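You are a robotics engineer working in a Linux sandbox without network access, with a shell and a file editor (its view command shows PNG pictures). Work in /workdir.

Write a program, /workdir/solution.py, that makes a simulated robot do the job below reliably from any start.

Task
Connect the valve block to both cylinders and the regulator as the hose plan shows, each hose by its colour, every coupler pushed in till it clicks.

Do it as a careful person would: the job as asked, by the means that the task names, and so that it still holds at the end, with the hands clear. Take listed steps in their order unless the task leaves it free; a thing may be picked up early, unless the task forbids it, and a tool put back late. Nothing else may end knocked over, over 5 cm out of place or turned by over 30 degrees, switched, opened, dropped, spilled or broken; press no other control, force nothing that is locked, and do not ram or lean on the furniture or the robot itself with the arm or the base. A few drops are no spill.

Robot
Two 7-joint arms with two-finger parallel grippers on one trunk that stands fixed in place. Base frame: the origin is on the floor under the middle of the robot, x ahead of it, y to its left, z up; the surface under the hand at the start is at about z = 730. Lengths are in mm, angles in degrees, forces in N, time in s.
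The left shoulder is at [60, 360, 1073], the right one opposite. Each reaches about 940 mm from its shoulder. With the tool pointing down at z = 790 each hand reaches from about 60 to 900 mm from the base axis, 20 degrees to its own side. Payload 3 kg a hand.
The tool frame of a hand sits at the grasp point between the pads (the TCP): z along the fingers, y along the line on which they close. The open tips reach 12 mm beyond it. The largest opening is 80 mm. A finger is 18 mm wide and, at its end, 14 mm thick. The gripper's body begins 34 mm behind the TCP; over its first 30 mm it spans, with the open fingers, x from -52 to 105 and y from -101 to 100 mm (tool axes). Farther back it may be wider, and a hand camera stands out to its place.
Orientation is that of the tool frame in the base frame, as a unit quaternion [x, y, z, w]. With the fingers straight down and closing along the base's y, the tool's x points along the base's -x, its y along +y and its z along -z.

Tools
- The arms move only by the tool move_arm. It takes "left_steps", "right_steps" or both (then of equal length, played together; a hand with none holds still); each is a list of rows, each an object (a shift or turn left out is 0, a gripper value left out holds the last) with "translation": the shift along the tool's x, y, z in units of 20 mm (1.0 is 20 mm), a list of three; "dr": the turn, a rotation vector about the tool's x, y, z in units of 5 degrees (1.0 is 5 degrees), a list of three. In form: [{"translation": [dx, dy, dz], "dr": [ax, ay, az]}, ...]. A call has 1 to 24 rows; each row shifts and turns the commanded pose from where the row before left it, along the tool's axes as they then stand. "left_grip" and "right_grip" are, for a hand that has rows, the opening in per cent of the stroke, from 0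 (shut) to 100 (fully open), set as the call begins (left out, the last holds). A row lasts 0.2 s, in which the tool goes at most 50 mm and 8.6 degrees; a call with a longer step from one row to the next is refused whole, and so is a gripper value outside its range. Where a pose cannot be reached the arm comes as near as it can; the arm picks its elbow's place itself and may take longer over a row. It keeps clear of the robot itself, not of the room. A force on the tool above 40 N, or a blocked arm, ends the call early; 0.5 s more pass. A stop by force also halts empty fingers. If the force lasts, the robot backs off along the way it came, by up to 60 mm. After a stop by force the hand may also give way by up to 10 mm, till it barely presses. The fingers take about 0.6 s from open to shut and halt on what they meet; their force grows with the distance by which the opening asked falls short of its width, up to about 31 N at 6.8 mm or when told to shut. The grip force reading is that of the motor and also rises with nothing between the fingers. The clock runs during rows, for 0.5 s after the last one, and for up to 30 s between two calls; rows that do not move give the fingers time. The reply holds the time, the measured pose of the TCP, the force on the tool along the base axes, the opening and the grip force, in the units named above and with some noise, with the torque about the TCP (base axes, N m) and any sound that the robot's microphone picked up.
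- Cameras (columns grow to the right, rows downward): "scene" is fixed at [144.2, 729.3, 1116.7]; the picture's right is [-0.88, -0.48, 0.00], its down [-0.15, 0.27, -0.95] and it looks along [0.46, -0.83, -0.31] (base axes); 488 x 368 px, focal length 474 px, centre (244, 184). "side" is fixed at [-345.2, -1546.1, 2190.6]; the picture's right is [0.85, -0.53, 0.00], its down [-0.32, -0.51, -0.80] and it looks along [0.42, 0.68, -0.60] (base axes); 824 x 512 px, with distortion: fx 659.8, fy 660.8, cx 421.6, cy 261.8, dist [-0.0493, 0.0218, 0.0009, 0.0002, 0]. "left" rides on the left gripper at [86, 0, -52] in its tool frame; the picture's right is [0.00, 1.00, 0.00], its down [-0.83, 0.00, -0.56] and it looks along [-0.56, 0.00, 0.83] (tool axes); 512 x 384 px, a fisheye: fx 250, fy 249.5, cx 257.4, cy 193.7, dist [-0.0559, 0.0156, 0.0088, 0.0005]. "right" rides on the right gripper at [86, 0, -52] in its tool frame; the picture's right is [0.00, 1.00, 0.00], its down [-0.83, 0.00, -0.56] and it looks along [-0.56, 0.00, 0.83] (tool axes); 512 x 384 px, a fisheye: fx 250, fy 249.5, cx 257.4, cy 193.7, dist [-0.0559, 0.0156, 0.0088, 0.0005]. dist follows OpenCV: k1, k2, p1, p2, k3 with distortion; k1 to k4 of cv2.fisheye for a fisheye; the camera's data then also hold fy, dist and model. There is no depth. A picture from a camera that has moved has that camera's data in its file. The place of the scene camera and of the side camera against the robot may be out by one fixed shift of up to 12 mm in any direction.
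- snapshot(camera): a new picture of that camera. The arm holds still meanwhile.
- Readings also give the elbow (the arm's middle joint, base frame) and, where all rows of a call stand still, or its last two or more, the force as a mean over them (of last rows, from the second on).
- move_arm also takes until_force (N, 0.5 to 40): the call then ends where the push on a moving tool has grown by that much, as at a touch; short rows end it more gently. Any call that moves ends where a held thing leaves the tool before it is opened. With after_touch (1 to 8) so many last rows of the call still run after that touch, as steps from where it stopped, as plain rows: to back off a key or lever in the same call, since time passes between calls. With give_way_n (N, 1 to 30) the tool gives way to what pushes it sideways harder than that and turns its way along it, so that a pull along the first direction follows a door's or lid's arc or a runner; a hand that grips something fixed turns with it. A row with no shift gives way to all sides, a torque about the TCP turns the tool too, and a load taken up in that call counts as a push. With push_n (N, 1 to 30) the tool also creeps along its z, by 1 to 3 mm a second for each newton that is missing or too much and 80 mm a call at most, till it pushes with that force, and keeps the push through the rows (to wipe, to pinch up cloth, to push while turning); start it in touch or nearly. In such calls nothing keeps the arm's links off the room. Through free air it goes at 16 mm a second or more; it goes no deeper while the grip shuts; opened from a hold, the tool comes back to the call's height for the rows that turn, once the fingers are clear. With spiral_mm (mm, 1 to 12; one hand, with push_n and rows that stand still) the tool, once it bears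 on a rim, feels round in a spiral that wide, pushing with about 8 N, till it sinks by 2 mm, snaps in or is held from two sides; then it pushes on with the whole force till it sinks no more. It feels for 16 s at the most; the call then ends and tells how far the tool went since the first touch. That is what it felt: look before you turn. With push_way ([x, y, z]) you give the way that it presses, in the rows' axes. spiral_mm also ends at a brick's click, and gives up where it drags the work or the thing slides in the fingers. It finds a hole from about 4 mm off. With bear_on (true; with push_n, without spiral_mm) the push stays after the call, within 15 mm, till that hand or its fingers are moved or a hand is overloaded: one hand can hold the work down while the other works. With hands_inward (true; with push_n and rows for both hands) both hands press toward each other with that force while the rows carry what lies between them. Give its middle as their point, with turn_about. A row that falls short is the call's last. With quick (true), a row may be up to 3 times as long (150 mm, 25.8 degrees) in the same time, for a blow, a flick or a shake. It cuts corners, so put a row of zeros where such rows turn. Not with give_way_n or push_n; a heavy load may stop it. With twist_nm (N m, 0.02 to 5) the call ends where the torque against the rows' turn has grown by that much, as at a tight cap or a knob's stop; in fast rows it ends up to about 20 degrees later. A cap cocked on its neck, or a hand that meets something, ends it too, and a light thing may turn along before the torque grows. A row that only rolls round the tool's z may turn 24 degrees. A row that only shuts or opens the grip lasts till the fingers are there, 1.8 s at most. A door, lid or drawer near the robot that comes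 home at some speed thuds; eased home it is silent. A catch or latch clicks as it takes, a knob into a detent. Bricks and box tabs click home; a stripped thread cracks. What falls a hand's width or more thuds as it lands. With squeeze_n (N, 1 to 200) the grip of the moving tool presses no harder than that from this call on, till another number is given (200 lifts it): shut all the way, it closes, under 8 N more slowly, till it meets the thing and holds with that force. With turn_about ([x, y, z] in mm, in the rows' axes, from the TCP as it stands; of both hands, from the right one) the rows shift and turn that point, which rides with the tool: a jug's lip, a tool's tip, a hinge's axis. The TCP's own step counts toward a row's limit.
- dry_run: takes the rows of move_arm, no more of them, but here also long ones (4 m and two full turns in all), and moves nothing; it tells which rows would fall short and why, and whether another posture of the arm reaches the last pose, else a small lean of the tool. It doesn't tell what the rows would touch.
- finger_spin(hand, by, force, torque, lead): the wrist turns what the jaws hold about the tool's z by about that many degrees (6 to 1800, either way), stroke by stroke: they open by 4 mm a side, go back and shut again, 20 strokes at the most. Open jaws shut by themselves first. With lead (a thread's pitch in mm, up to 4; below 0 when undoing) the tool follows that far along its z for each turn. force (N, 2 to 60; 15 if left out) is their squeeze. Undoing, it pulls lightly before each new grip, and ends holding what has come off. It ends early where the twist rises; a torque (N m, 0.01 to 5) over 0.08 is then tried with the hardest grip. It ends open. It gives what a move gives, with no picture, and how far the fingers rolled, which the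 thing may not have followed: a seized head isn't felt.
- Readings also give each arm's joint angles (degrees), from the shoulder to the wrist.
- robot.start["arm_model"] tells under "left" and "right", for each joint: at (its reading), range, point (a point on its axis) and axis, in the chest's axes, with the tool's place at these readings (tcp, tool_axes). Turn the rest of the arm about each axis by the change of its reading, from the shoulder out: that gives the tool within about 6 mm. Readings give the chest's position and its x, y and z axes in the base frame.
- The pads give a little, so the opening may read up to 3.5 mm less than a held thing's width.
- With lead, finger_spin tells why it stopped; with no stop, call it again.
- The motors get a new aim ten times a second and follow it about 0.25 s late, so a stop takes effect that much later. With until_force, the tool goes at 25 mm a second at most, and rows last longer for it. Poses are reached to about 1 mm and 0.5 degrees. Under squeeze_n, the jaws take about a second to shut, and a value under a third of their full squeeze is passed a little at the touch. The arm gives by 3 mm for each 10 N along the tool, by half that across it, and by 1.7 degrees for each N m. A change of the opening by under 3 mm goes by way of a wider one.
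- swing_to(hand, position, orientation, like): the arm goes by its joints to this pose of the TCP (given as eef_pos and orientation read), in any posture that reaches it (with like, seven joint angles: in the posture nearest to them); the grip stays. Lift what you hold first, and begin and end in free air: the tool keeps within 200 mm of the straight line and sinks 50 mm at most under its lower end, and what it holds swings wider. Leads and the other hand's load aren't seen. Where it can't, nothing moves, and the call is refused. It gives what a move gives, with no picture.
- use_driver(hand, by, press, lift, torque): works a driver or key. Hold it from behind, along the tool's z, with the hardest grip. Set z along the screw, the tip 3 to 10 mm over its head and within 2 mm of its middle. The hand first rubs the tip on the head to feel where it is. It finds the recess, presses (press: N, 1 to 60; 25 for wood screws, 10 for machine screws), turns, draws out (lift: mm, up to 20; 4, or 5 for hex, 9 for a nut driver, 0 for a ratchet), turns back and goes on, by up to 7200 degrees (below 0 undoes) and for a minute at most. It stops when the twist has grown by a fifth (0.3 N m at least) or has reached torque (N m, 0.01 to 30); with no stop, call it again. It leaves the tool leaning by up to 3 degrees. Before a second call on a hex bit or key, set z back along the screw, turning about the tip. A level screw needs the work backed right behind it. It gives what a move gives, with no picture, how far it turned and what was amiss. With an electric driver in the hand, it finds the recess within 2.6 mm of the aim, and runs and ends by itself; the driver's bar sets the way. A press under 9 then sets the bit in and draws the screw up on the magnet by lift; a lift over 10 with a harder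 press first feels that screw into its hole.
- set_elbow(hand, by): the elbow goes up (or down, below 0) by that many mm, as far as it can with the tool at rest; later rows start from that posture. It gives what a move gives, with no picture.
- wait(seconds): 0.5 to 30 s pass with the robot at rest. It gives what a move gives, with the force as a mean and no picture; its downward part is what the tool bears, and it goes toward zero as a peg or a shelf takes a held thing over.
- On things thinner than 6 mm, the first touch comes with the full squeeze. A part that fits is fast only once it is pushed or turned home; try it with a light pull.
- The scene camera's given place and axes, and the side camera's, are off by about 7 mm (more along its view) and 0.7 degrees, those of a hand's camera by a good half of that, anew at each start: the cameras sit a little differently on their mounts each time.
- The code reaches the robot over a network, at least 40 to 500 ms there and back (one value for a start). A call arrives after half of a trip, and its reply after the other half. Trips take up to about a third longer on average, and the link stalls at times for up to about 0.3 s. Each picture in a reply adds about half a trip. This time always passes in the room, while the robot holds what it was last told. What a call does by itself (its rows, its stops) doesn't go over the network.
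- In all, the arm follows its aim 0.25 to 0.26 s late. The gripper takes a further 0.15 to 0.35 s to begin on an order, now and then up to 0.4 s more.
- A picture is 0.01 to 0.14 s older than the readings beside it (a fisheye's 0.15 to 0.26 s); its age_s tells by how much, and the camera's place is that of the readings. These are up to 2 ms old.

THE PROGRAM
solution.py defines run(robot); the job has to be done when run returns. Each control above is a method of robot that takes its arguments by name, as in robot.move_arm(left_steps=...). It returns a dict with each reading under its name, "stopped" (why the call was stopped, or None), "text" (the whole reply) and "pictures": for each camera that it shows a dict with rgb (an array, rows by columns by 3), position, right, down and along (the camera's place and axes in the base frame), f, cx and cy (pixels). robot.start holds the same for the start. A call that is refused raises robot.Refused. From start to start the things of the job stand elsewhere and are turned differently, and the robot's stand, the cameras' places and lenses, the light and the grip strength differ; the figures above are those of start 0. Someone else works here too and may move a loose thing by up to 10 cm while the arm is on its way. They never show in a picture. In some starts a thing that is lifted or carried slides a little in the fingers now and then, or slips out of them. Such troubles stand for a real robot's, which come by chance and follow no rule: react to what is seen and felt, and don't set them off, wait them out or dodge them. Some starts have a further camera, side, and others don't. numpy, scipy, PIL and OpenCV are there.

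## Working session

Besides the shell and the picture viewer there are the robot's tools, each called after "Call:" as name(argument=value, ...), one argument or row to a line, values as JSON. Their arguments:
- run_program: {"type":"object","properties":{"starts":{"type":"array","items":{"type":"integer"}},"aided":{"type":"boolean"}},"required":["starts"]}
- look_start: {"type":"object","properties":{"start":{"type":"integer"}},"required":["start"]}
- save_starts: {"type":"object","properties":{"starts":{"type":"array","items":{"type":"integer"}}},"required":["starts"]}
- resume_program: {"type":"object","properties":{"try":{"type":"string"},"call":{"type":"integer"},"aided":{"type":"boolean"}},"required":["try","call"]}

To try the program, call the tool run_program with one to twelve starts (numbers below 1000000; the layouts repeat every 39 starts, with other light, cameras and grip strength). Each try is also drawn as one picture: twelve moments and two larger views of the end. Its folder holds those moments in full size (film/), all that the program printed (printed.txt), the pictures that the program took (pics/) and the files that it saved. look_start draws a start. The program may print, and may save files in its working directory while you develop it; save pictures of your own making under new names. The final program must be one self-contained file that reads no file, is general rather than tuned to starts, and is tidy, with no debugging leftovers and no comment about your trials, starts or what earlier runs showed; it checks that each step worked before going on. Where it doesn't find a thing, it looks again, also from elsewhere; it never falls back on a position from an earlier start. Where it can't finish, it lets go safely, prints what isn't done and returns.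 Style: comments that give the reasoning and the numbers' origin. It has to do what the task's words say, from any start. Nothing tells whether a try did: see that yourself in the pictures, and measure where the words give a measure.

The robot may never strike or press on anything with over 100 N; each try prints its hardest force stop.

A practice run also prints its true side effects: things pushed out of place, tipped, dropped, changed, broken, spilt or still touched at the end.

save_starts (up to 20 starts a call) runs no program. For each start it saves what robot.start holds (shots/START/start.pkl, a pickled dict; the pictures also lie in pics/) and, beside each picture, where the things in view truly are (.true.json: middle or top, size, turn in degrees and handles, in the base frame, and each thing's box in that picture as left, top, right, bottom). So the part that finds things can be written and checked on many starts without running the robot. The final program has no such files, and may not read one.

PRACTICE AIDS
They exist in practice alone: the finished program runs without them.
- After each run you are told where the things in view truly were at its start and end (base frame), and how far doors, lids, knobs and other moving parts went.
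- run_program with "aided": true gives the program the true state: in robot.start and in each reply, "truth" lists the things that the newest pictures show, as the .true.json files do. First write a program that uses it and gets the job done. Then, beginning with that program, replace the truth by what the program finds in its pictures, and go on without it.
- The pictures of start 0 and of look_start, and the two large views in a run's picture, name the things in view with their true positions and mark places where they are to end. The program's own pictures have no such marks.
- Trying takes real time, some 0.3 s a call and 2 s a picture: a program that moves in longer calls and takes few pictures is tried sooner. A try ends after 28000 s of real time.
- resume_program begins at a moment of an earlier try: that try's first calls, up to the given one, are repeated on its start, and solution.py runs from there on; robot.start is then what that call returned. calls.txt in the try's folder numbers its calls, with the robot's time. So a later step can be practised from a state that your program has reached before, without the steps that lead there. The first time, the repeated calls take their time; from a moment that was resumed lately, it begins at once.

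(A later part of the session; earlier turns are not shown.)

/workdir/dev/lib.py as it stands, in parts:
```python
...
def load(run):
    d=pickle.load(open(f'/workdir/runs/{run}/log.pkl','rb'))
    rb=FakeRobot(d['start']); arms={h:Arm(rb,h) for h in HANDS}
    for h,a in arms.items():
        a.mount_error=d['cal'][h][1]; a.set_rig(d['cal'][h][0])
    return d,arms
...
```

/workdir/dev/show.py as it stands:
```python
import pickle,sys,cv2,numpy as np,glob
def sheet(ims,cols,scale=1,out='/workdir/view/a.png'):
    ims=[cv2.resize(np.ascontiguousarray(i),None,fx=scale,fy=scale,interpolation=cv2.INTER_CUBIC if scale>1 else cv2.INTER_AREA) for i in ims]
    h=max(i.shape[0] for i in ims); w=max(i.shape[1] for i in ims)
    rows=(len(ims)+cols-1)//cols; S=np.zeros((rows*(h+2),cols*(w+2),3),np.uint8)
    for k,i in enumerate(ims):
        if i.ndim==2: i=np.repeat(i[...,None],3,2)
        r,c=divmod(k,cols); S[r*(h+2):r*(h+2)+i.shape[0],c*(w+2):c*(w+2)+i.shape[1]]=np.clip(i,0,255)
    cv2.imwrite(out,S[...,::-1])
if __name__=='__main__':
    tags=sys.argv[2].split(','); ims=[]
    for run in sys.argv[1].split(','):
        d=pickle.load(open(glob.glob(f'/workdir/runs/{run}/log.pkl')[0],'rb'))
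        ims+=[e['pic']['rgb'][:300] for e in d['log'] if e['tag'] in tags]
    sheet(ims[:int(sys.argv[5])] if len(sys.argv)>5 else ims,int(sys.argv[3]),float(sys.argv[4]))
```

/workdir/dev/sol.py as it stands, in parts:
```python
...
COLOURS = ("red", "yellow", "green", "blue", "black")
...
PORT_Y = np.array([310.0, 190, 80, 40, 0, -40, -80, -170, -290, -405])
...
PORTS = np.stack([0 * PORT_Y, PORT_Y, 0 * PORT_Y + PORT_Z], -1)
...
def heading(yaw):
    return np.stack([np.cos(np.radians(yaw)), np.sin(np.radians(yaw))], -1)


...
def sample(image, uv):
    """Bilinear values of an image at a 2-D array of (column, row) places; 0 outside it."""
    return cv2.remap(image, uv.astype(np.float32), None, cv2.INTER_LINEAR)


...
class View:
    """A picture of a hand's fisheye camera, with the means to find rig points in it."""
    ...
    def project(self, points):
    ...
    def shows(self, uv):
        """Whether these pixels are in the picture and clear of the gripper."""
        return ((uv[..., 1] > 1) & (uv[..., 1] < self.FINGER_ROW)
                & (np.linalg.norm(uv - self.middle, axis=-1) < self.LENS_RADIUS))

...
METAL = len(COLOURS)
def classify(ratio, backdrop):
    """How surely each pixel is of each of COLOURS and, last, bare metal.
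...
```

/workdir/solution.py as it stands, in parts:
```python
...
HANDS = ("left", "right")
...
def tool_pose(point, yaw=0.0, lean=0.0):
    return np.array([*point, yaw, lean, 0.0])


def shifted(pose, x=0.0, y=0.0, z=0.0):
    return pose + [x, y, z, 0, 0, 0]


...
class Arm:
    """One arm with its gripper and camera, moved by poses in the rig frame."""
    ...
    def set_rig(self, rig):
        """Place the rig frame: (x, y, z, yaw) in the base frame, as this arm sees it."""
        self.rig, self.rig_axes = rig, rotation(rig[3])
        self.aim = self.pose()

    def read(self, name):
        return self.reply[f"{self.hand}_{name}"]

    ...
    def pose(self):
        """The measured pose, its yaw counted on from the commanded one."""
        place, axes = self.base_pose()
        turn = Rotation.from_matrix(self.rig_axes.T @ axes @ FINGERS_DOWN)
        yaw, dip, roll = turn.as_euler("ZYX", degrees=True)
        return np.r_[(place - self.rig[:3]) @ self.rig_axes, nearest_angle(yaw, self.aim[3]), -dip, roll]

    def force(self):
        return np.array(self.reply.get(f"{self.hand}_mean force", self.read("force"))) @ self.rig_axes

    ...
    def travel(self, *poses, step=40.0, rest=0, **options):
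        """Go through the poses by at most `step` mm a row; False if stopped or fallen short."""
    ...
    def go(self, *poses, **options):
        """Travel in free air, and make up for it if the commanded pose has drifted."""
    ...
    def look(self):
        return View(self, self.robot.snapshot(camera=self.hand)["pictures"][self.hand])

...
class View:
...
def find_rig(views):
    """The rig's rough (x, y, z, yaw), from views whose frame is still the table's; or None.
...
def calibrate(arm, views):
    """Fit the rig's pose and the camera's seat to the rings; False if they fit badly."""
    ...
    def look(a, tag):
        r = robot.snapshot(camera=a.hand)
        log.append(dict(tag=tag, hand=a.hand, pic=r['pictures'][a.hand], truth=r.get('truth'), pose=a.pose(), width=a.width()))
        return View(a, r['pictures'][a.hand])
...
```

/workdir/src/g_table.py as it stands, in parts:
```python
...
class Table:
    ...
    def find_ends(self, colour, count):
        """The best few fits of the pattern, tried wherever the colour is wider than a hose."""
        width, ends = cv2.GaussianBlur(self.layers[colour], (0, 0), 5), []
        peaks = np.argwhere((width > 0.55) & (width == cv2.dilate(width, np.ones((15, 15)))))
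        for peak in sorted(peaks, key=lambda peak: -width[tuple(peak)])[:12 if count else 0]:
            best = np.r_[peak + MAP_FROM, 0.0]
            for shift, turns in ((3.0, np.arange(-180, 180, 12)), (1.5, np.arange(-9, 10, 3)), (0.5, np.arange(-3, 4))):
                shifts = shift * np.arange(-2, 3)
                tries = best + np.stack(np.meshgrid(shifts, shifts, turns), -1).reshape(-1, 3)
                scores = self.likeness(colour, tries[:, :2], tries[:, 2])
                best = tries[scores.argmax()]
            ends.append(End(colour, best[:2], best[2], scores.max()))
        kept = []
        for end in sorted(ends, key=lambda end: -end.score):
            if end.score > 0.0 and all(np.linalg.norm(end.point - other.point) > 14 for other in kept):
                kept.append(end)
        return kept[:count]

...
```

View /workdir/view/a.png

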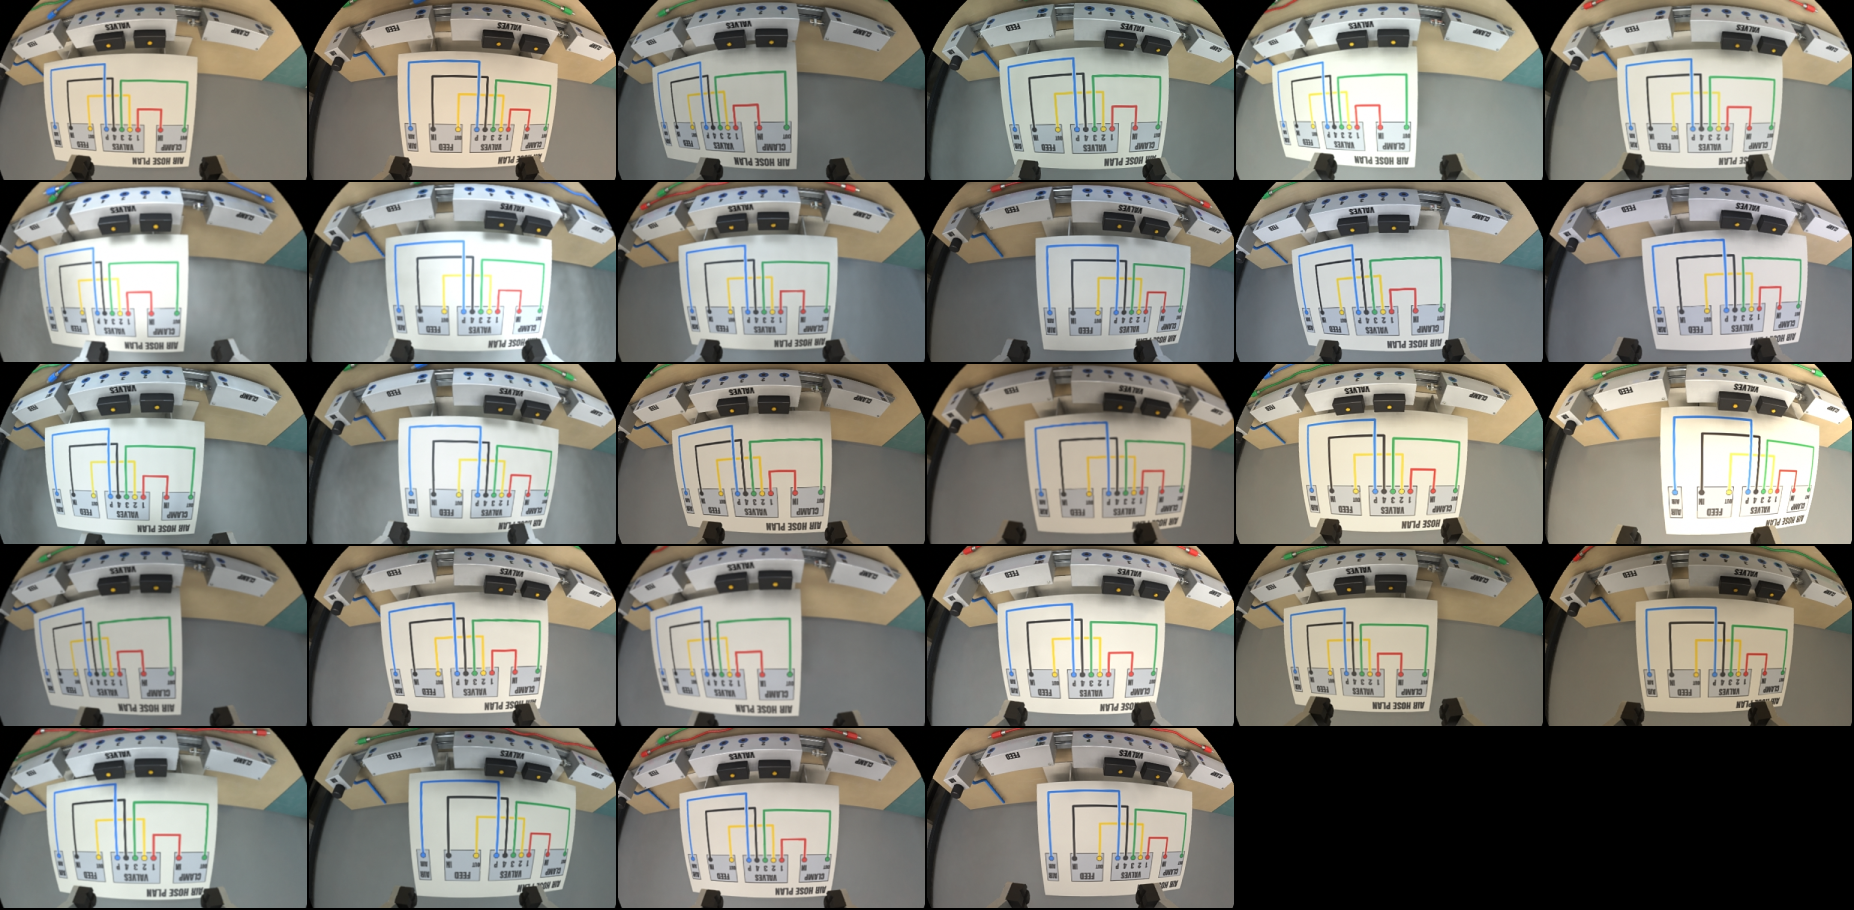

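```bash
cd /workdir; sed -i 's/end.score > 0.0 /end.score > 0.95 /' src/g_table.py; cat > src/f_plan.py <<'EOF'


# ---------------------------------------------------------------------------- the hose plan

def read_plan(view):
    """The colour that the plan gives each port, or None if the picture doesn't tell.

    The plan draws the ports in a row at half scale, 250 mm up, with a coloured line running
    down from each. A comb of ten teeth is moved about until each tooth lies on a line.
    """
    paper = cv2.dilate(cv2.blur(view.rgb, (3, 3)), np.ones((17, 17))) + 1
    inks = classify(view.rgb / paper, 1.0)[..., :METAL]
    inks = cv2.GaussianBlur(inks * view.shows(np.dstack(np.indices(paper.shape[:2])[::-1]))[..., None], (0, 0), 0.8)
    x, y = np.meshgrid(np.arange(80, 330, 3), np.arange(-200, 200, 2))
    best = np.zeros((len(PORTS), METAL))
    for yaw in range(-16, 17, 2):
        teeth = np.stack([x, y], -1).reshape(-1, 1, 2) + np.outer(0.5 * (PORT_Y - PORT_Y.mean()), heading(yaw + 90))
        found = np.minimum(*(sample(inks[..., k], view.project(np.insert(teeth, 2, z, -1))) for z in (238, 226) for k in [0]))
    return best
EOF
cat > src/f_plan.py <<'EOF'


# ---------------------------------------------------------------------------- the hose plan

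def read_plan(view):
    """The colour that the plan gives each port, or None if the picture doesn't tell.

    The plan draws the ports in a row at half scale, 250 mm up, with a coloured line running
    down from each. A comb of ten teeth is moved about until each tooth lies on a line.
    """
    paper = cv2.dilate(cv2.blur(view.rgb, (3, 3)), np.ones((17, 17))) + 1
    inks = cv2.split(cv2.GaussianBlur(classify(view.rgb / paper, 1.0), (0, 0), 0.8))[:METAL]
    places = np.stack(np.meshgrid(np.arange(80, 330, 3), np.arange(-200, 200, 2)), -1).reshape(-1, 1, 2)
    best = np.zeros((len(inks), len(PORTS)))
    for yaw in range(-16, 17, 2):
        teeth = places + np.outer(0.5 * (PORT_Y - PORT_Y.mean()), heading(yaw + 90))
        upper, lower = (view.project(np.insert(teeth, 2, z, -1)) for z in (238, 226))
        found = np.array([np.minimum(sample(ink, upper), sample(ink, lower)) * view.shows(upper) for ink in inks])
        found = found[:, np.sqrt(found.max(0)).sum(-1).argmax()]
        best = max(best, found, key=lambda fit: np.sqrt(fit.max(0)).sum())
    plan = best.argmax(0)
    second, first = np.sort(best, 0)[-2:]
    print("plan", plan, np.round(first.min(), 2), np.round((first - second).min(), 2))
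    return plan if (first - second).min() > 0.15 and (np.bincount(plan, minlength=len(inks)) == 2).all() else None
EOF
cd dev; cat > t18.py <<'EOF'
from lib import *
import time
for run in sorted(glob.glob('/workdir/runs/010_*')+glob.glob('/workdir/runs/009_*')):
    d,arms=load(run.split('/')[-1])
    for e in d['log']:
        if e['tag']=='plan':
            t=time.time(); p=read_plan(View(arms[e['hand']],e['pic']))
            if p is None: print('FAIL',run)
print(time.time()-t)
EOF
python t18.py
```

```text
plan [2 0 0 1 2 4 3 1 4 3] 0.07 0.07
FAIL /workdir/runs/009_start0
plan [2 0 0 1 2 4 3 1 4 3] 0.41 0.41
plan [2 0 0 1 2 4 3 1 4 3] 0.11 0.11
FAIL /workdir/runs/009_start14
plan [2 0 0 1 2 4 3 1 4 3] 0.58 0.58
plan [2 0 0 1 2 4 3 1 4 3] 0.02 0.01
FAIL /workdir/runs/009_start20
plan [2 0 0 1 2 4 3 1 4 3] 0.26 0.07
FAIL /workdir/runs/009_start20
plan [2 0 0 1 2 4 3 1 4 4] 0.01 0.01
FAIL /workdir/runs/009_start31
plan [2 0 0 1 2 4 3 1 4 3] 0.27 0.17
plan [2 0 0 1 2 4 3 1 4 3] 0.21 0.21
plan [2 0 0 1 2 4 3 1 4 3] 0.41 0.41
plan [2 0 0 1 2 4 3 1 4 3] 0.29 0.29
plan [2 0 0 1 2 4 3 1 4 3] 0.51 0.45
plan [2 0 0 1 2 4 3 1 4 3] 0.12 0.12
FAIL /workdir/runs/010_start39
plan [2 0 0 1 2 4 3 1 4 3] 0.29 0.17
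plan [2 0 0 1 2 4 3 1 4 3] 0.24 0.24
plan [2 0 0 1 2 4 3 1 4 3] 0.21 0.21
plan [2 0 0 1 2 4 3 1 4 3] 0.37 0.37
plan [2 0 0 1 2 4 4 1 4 4] 0.04 0.04
FAIL /workdir/runs/010_start48
plan [2 0 0 1 2 4 3 1 4 4] 0.01 0.01
FAIL /workdir/runs/010_start53
plan [2 0 0 1 2 4 3 1 4 3] 0.47 0.47
plan [2 0 0 1 2 4 3 1 4 4] 0.01 0.01
FAIL /workdir/runs/010_start59
plan [2 0 0 1 2 4 3 1 4 3] 0.41 0.41
plan [2 0 0 1 2 4 3 1 4 3] 0.23 0.23
plan [2 0 0 1 2 4 3 1 4 3] 0.35 0.35
plan [2 0 0 1 2 4 3 1 4 3] 0.09 0.09
FAIL /workdir/runs/010_start66
plan [2 0 0 1 2 4 3 1 4 3] 0.41 0.41
plan [2 0 0 1 2 4 3 1 4 3] 0.15 0.15
plan [2 0 0 1 2 4 3 1 4 3] 0.44 0.44
3.21730637550354
```

```bash
cd /workdir/dev; cat > t19.py <<'EOF'
from lib import *
from show import sheet
ims=[]
for run in ('009_start31','010_start48','010_start53','010_start44'):
    d,arms=load(run)
    es=[e for e in d['log'] if e['tag']=='plan']
    b=[x for e in es for x in e['truth'] if 'plan' in x['name']][0]
    for e in es:
        a=arms[e['hand']]; v=View(a,e['pic']); c=(b['centre']-a.rig[:3])@a.rig_axes; yaw=b['yaw']+90
        s,z=np.meshgrid(np.arange(230,-230,-.5),np.arange(330,130,-.5))
        P=np.dstack([c[:2]+s[...,None]*heading(yaw+90)+0*heading(yaw),z])
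        im=sample(v.rgb,v.project(P)); ims.append(im)
        if e is es[0]: print(run,c,yaw)
sheet(ims,2,1)
EOF
python t19.py
```

```text
009_start31 [187.85419242 -74.68869394 169.03890981] 0.0
010_start48 [170.5151334   41.45733764 168.00932109] -2.0
010_start53 [178.4949315  -91.05976399 167.99709954] 5.0
010_start44 [180.35598767 -12.44942728 167.98579895] 6.0
```

View /workdir/view/a.png

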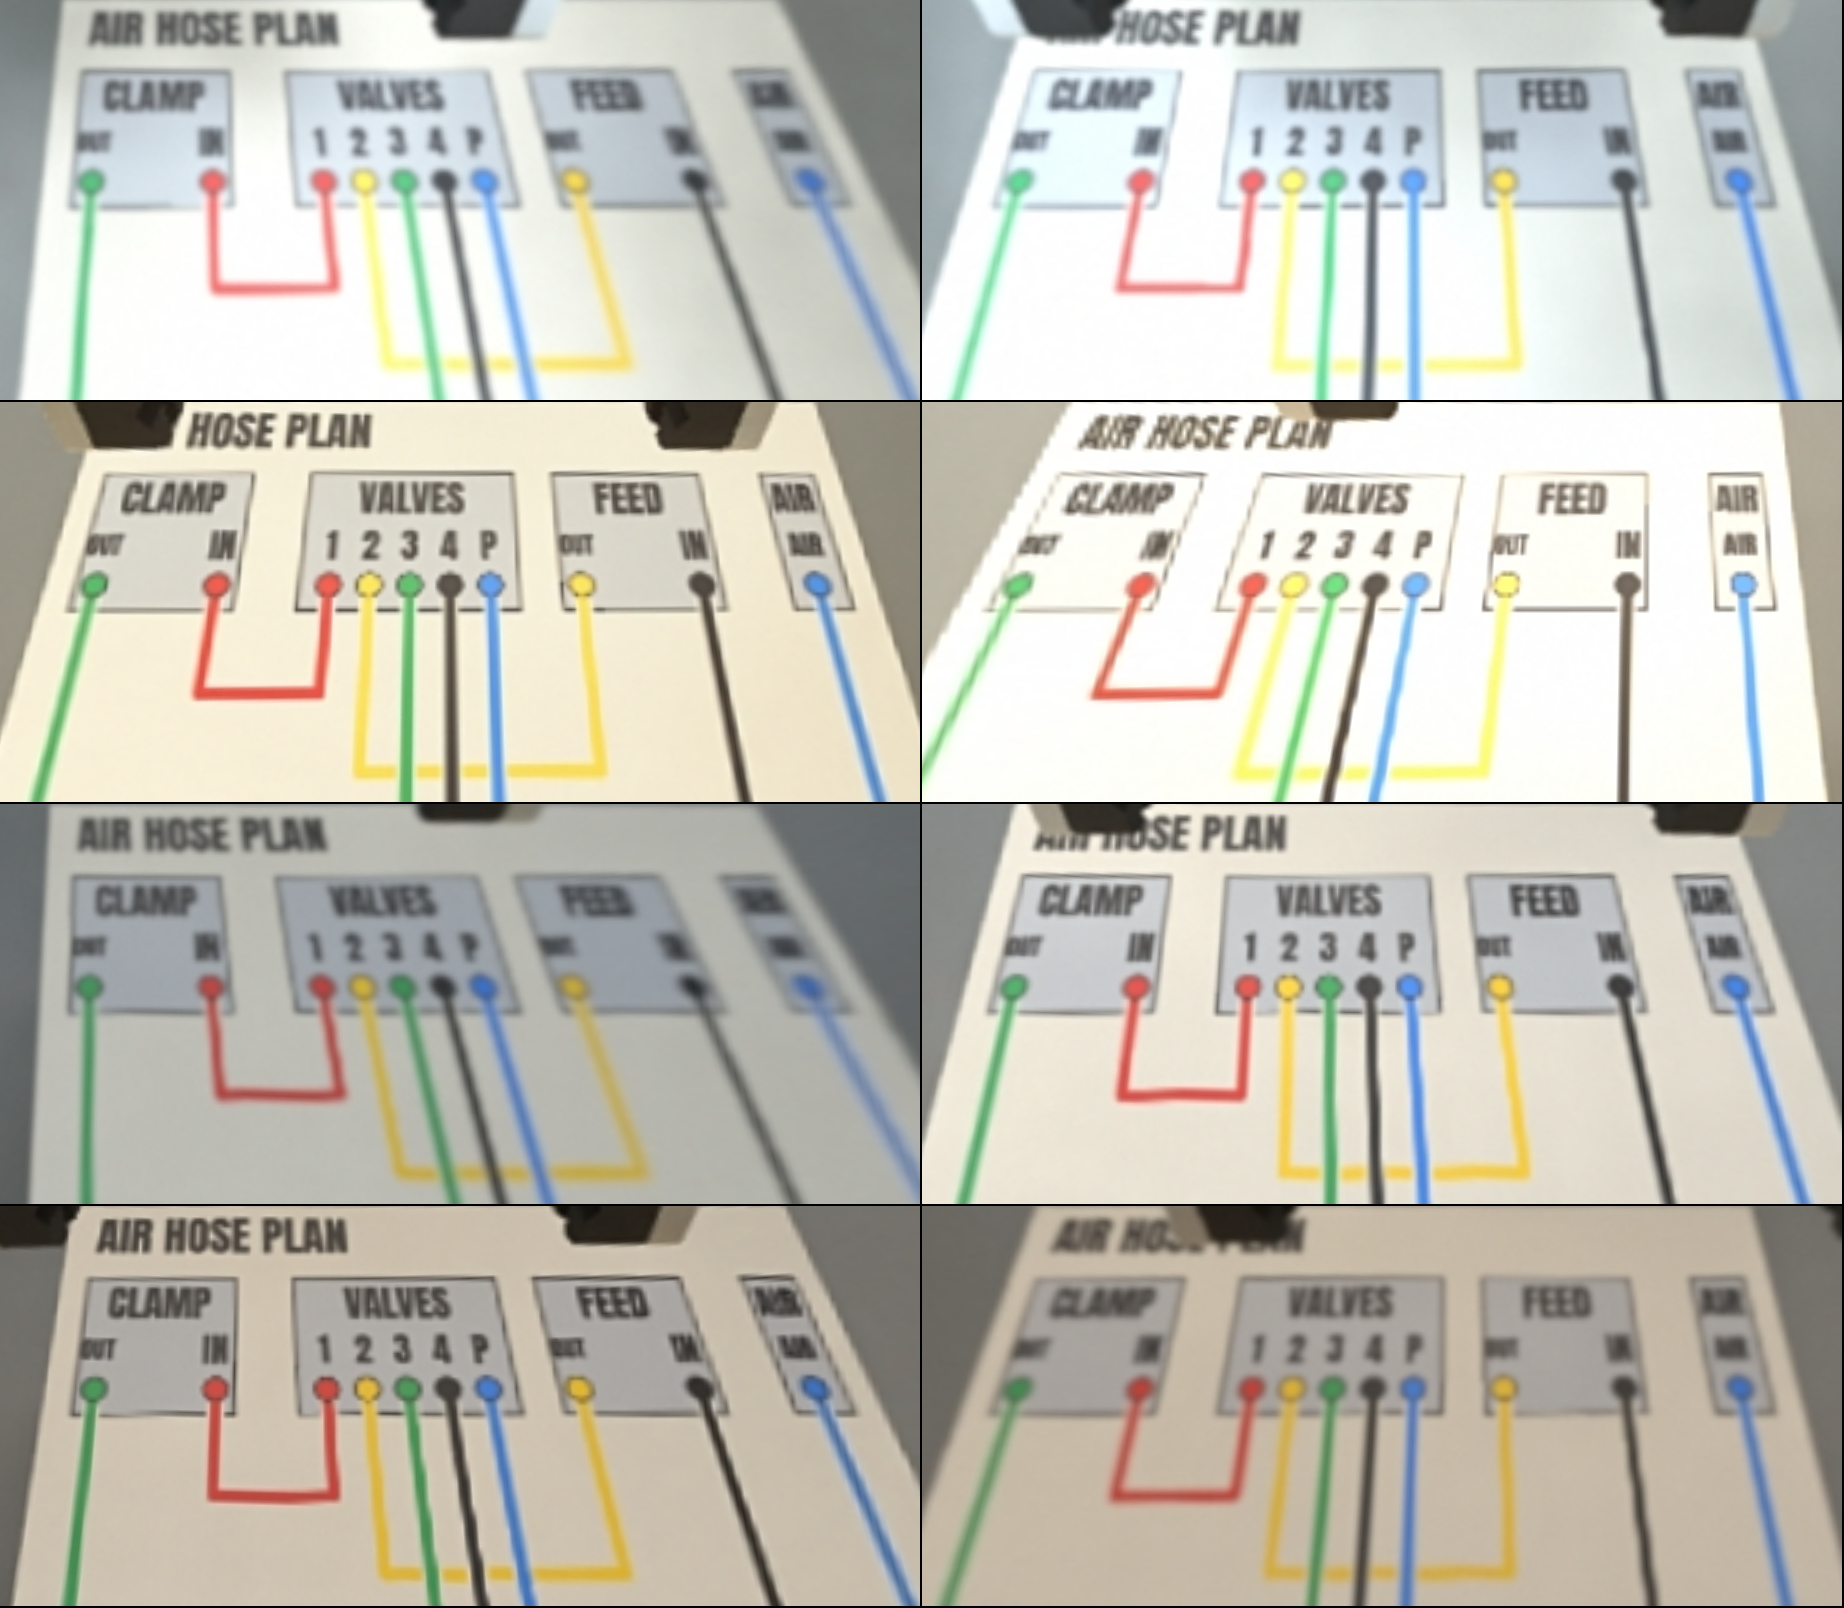

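```bash
cd /workdir; cat > src/f_plan.py <<'EOF'


# ---------------------------------------------------------------------------- the hose plan

# The share of R, G and B that the ink of each of COLOURS takes from the paper's white.
INKS = np.array([[0.08, 0.68, 0.68], [0.0, 0.12, 0.7], [0.68, 0.24, 0.55], [0.7, 0.42, 0.0], [0.7, 0.7, 0.7]])


def read_plan(view):
    """The colour that the plan gives each port, or None if the picture doesn't tell.

    The plan draws the ports to half scale as a row of dots, 239 mm up on a board that leans
    back by 25 degrees, and a line runs down from each dot. A comb with the ports' spacing is
    moved about until all its teeth lie on ink; the lines' colours are then read under them.
    """
    paper = cv2.morphologyEx(cv2.blur(view.rgb, (3, 3)), cv2.MORPH_CLOSE, np.ones((15, 15)))
    taken = cv2.GaussianBlur(np.maximum(1 - view.rgb / (paper + 1), 0), (0, 0), 0.8)
    ink = taken.max(-1)
    places = np.stack(np.meshgrid(np.arange(100, 300, 3), np.arange(-200, 200, 2)), -1).reshape(-1, 1, 2)
    best = np.zeros(len(PORTS))
    for yaw in range(-16, 17, 2):
        dots = places + np.outer(0.505 * (PORT_Y - PORT_Y.mean()), heading(yaw + 90))
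        teeth = np.array([view.project(np.insert(dots - 0.42 * down * heading(yaw), 2, 239 - 0.91 * down, -1))
                          for down in (0, 22, 34)])
        found = np.min([sample(ink, uv) for uv in teeth], 0) * view.shows(teeth[0])
        k = np.sqrt(found).sum(-1).argmax()
        if np.sqrt(found[k]).sum() > np.sqrt(best).sum():
            best, lines = found[k], sample(taken, teeth[1:, k])
    if best.min() < 0.15:
        return None
    upper, lower = (lines @ INKS.T / np.linalg.norm(INKS, axis=1)).argmax(-1)
    c = np.sort(lines @ INKS.T / np.linalg.norm(INKS, axis=1) / np.linalg.norm(lines, axis=-1, keepdims=True)); print(upper, best.min().round(2), c[..., -1].min().round(3), (c[..., -1] - c[..., -2]).min().round(3))
    return upper if (upper == lower).all() and (np.bincount(upper, minlength=len(COLOURS)) == 2).all() else None
EOF
cd dev; python t18.py
```

```text
[2 0 0 1 2 4 3 1 4 3] 0.34 0.986 0.038
[2 0 0 1 2 4 3 1 4 3] 0.45 0.993 0.023
[2 0 0 1 2 4 3 1 4 3] 0.33 0.977 0.036
[2 0 0 1 2 4 3 1 4 3] 0.5 0.992 0.036
[2 0 0 1 2 4 3 1 4 3] 0.31 0.98 0.06
[2 0 0 1 2 4 3 1 4 3] 0.41 0.989 0.048
[2 0 0 1 2 4 3 1 4 3] 0.28 0.99 0.053
[2 0 0 1 2 4 3 1 4 3] 0.35 0.991 0.059
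[2 0 0 1 2 4 3 1 4 3] 0.4 0.995 0.037
[2 0 0 1 2 4 3 1 4 3] 0.41 0.987 0.026
[2 0 0 1 2 4 3 1 4 3] 0.47 0.986 0.036
[2 0 0 1 2 4 3 1 4 3] 0.43 0.994 0.032
[2 0 0 1 2 4 3 1 4 3] 0.35 0.986 0.049
[2 0 0 1 2 4 3 1 4 3] 0.33 0.993 0.037
[2 0 0 1 2 4 3 1 4 3] 0.4 0.981 0.034
[2 0 0 1 2 4 3 1 4 3] 0.35 0.995 0.028
[2 0 0 1 2 4 3 1 4 3] 0.37 0.99 0.042
[2 0 0 1 2 4 3 1 4 3] 0.29 0.987 0.055
[2 0 0 1 2 4 3 1 4 3] 0.26 0.993 0.039
[2 0 0 1 2 4 3 1 4 3] 0.47 0.993 0.036
[2 0 0 1 2 4 3 1 4 3] 0.24 0.993 0.037
[2 0 0 1 2 4 3 1 4 3] 0.48 0.993 0.033
[2 0 0 1 2 4 3 1 4 3] 0.38 0.982 0.037
[2 0 0 1 2 4 3 1 4 3] 0.49 0.993 0.023
[2 0 0 1 2 4 3 1 4 3] 0.35 0.995 0.039
[2 0 0 1 2 4 3 1 4 3] 0.37 0.992 0.03
[2 0 0 1 2 4 3 1 4 3] 0.43 0.991 0.036
[2 0 0 1 2 4 3 1 4 3] 0.46 0.99 0.024
1.5608322620391846
```

```bash
cd /workdir; sed -i '/^    c = np.sort(lines/d' src/f_plan.py; cat > dev/e8.py <<'EOF'


def run(robot):
    arms = {h: Arm(robot, h) for h in HANDS}
    rig = find_rig([View(a, robot.start['pictures'][h]) for h, a in arms.items()])
    for a in arms.values(): a.set_rig(rig)
    a, b = arms['right'], arms['left']
    b.go(tool_pose((np.array([330, 600, 1100]) - b.rig[:3]) @ b.rig_axes)); print(b.reply['text'][:200], b.read('joint angles'))
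    s = -1; y = -90; vs = []
    for p, yaw, lean in [((-130, y, 190), 0, 22), ((-70, y + s*150, 120), 0, 22), ((-110, y - s*50, 130), -s*35, 5), ((-70, y + s*60, 110), s*35, 15), ((-50, y - s*20, 100), 0, 15)]:
        a.go(tool_pose(p, yaw, lean), rest=2); vs.append(a.look())
    calibrate(a, vs)
    for y in (0, -130, -230, -340, -405):
        for lean in (15, 22):
            a.go(tool_pose([-42, y, 110], 0, lean), opening=0); a.go(tool_pose([-42, y, 17.5], 0, lean), step=20)
            a.travel(shifted(a.aim, x=50), step=4, until_force=6)
            print(y, lean, np.round(a.pose(), 1), np.round(a.force(), 1), a.read('ft_torque'))
            a.go(tool_pose([-42, y, 17.5], 0, lean), tool_pose([-42, y, 110], 0, lean))
    robot.snapshot(camera='scene')
EOF
cat src/[a-g]_*.py dev/e8.py > solution.py
```

```text
(no output)
```

Call:
run_program(
  starts=[44],
)

```text
start 44: the program ran to its end; ended at 104 s after 53 calls; force stops 0; side effects: none; picture: runs/011_start44/film.png
truly, at the start (base frame, mm): red air hose middle [550.0, 129.0, 734.0]; red coupler middle [547.0, 387.0, 737.0], turned 0.0 degrees; red coupler middle [564.0, -128.0, 737.0], turned -173.0 degrees; yellow air hose middle [486.0, -43.0, 735.0]; yellow coupler middle [434.0, 209.0, 737.0], turned 11.0 degrees; yellow coupler middle [537.0, -295.0, 737.0], turned -170.0 degrees; green air hose middle [645.0, 91.0, 734.0]; green coupler middle [633.0, 349.0, 737.0], turned 3.0 degrees; green coupler middle [656.0, -166.0, 737.0], turned -177.0 degrees; black air hose middle [508.0, 60.0, 734.0]; black coupler middle [510.0, 317.0, 737.0], turned -1.0 degrees; black coupler middle [504.0, -198.0, 737.0], turned -179.0 degrees; blue air hose middle [597.0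, -1.0, 734.0]; blue coupler middle [610.0, 256.0, 737.0], turned -3.0 degrees; blue coupler middle [584.0, -258.0, 737.0], turned 177.0 degrees
truly, at the end (base frame, mm): red air hose middle [550.0, 129.0, 734.0]; red coupler middle [547.0, 387.0, 737.0], turned 0.0 degrees; red coupler middle [564.0, -128.0, 737.0], turned -173.0 degrees; yellow air hose middle [486.0, -43.0, 735.0]; yellow coupler middle [434.0, 209.0, 737.0], turned 11.0 degrees; yellow coupler middle [537.0, -295.0, 737.0], turned -170.0 degrees; green air hose middle [644.0, 91.0, 734.0]; green coupler middle [633.0, 349.0, 737.0], turned 2.0 degrees; green coupler middle [652.0, -166.0, 737.0], turned -180.0 degrees; black air hose middle [508.0, 60.0, 734.0]; black coupler middle [510.0, 317.0, 737.0], turned -1.0 degrees; black coupler middle [504.0, -198.0, 737.0], turned -179.0 degrees; blue air hose middle [597.0, -1.0, 734.0]; blue coupler middle [610.0, 256.0, 737.0], turned -3.0 degrees; blue coupler middle [584.0, -258.0, 737.0], turned 177.0 degrees; hose plan middle [890.0, 68.0, 898.0], turned -84.0 degrees
time_s: 3.6
left_eef_pos: [328.7, 598.7, 1100.4]
left_orientation: [0.001, 1.0, -0.002, 0.001]
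left_force: [-1.2, 0.0, -0.5]
left_ft_torque: [0.03, -0.02, 0.0]
left_gripper_width: 79.9
left_finger_for [-14.8, -38.5, -23.4, 147.3, -15.0, 69.5, -28.2]
calib right 22 [710.11, 80.75, 730.0, 0.0, 1.97, 0.94, 3.13, -0.11, -0.25, -0.4] 0.32
0 15 [-38.5   1.   17.3   0.4  15.1  -0.5] [-1.2 -0.3  0.3] [-0.04, -0.08, -0.02]
0 22 [-31.6   0.8  19.   -0.3  22.    0.3] [-0.7 -0.8 -0.6] [0.01, -0.05, -0.02]
-130 15 [  -7.4 -130.7   16.4    0.    14.9   -0.4] [-1.4 -1.2  1.3] [-0.05, -0.03, -0.15]
-130 22 [-3.900e+00 -1.287e+02  1.760e+01 -1.000e-01  2.200e+01  2.000e-01] [-0.1  0.2  0. ] [-0.02, -0.02, -0.01]
-230 15 [-2.550e+01 -2.315e+02  1.840e+01  1.000e-01  1.520e+01  1.000e-01] [-1.4 -0.1  1.9] [-0.01, -0.06, 0.0]
-230 22 [-1.480e+01 -2.294e+02  1.770e+01  3.000e-01  2.170e+01 -2.000e-01] [-1.4 -1.1  1.5] [0.05, -0.09, 0.02]
-340 15 [  -7.1 -341.1   16.2   -0.    15.2    0. ] [-1.1  0.4 -0.1] [0.02, -0.02, 0.01]
-340 22 [-2.000e+00 -3.389e+02  1.820e+01 -1.000e-01  2.210e+01  1.000e-01] [-0.1  0.2  0.1] [0.0, -0.01, -0.02]
-405 15 [-3.84e+01 -4.05e+02  1.86e+01 -0.00e+00  1.52e+01  1.00e-01] [-2.3  0.   0.2] [-0.01, -0.05, 0.01]
-405 22 [-3.180e+01 -4.059e+02  1.840e+01 -1.000e-01  2.160e+01 -2.000e-01] [-0.3  0.2 -0.3] [0.06, -0.03, 0.01]
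```

```bash
cd /workdir/dev; cat > t20.py <<'EOF'
from lib import *
from show import sheet
d,arms=load('010_start48')
ims=[]
for hand,k,y0,y1 in (('left',1,420,-40),('right',0,200,-260),('right',1,-40,-500)):
    e=[e for e in d['log'] if e['tag']=='cal' and e['hand']==hand][k]; v=View(arms[hand],e['pic'])
    y,z=np.meshgrid(np.arange(y0,y1,-.25),np.arange(130,0,-.25))
    im=np.ascontiguousarray(sample(v.rgb,v.project(np.dstack([0*y,y,z]))).astype(np.uint8))
    for yy in range(y0,y1,-10):
        c=(y0-yy)*4; cv2.line(im,(c,440),(c,470 if yy%50 else 490),(255,0,0),1)
        if yy%50==0: cv2.putText(im,str(yy),(c-15,510),0,.5,(255,0,0),1)
    ims.append(im)
sheet(ims,1,1)
EOF
python t20.py
```

```text
(no output)
```

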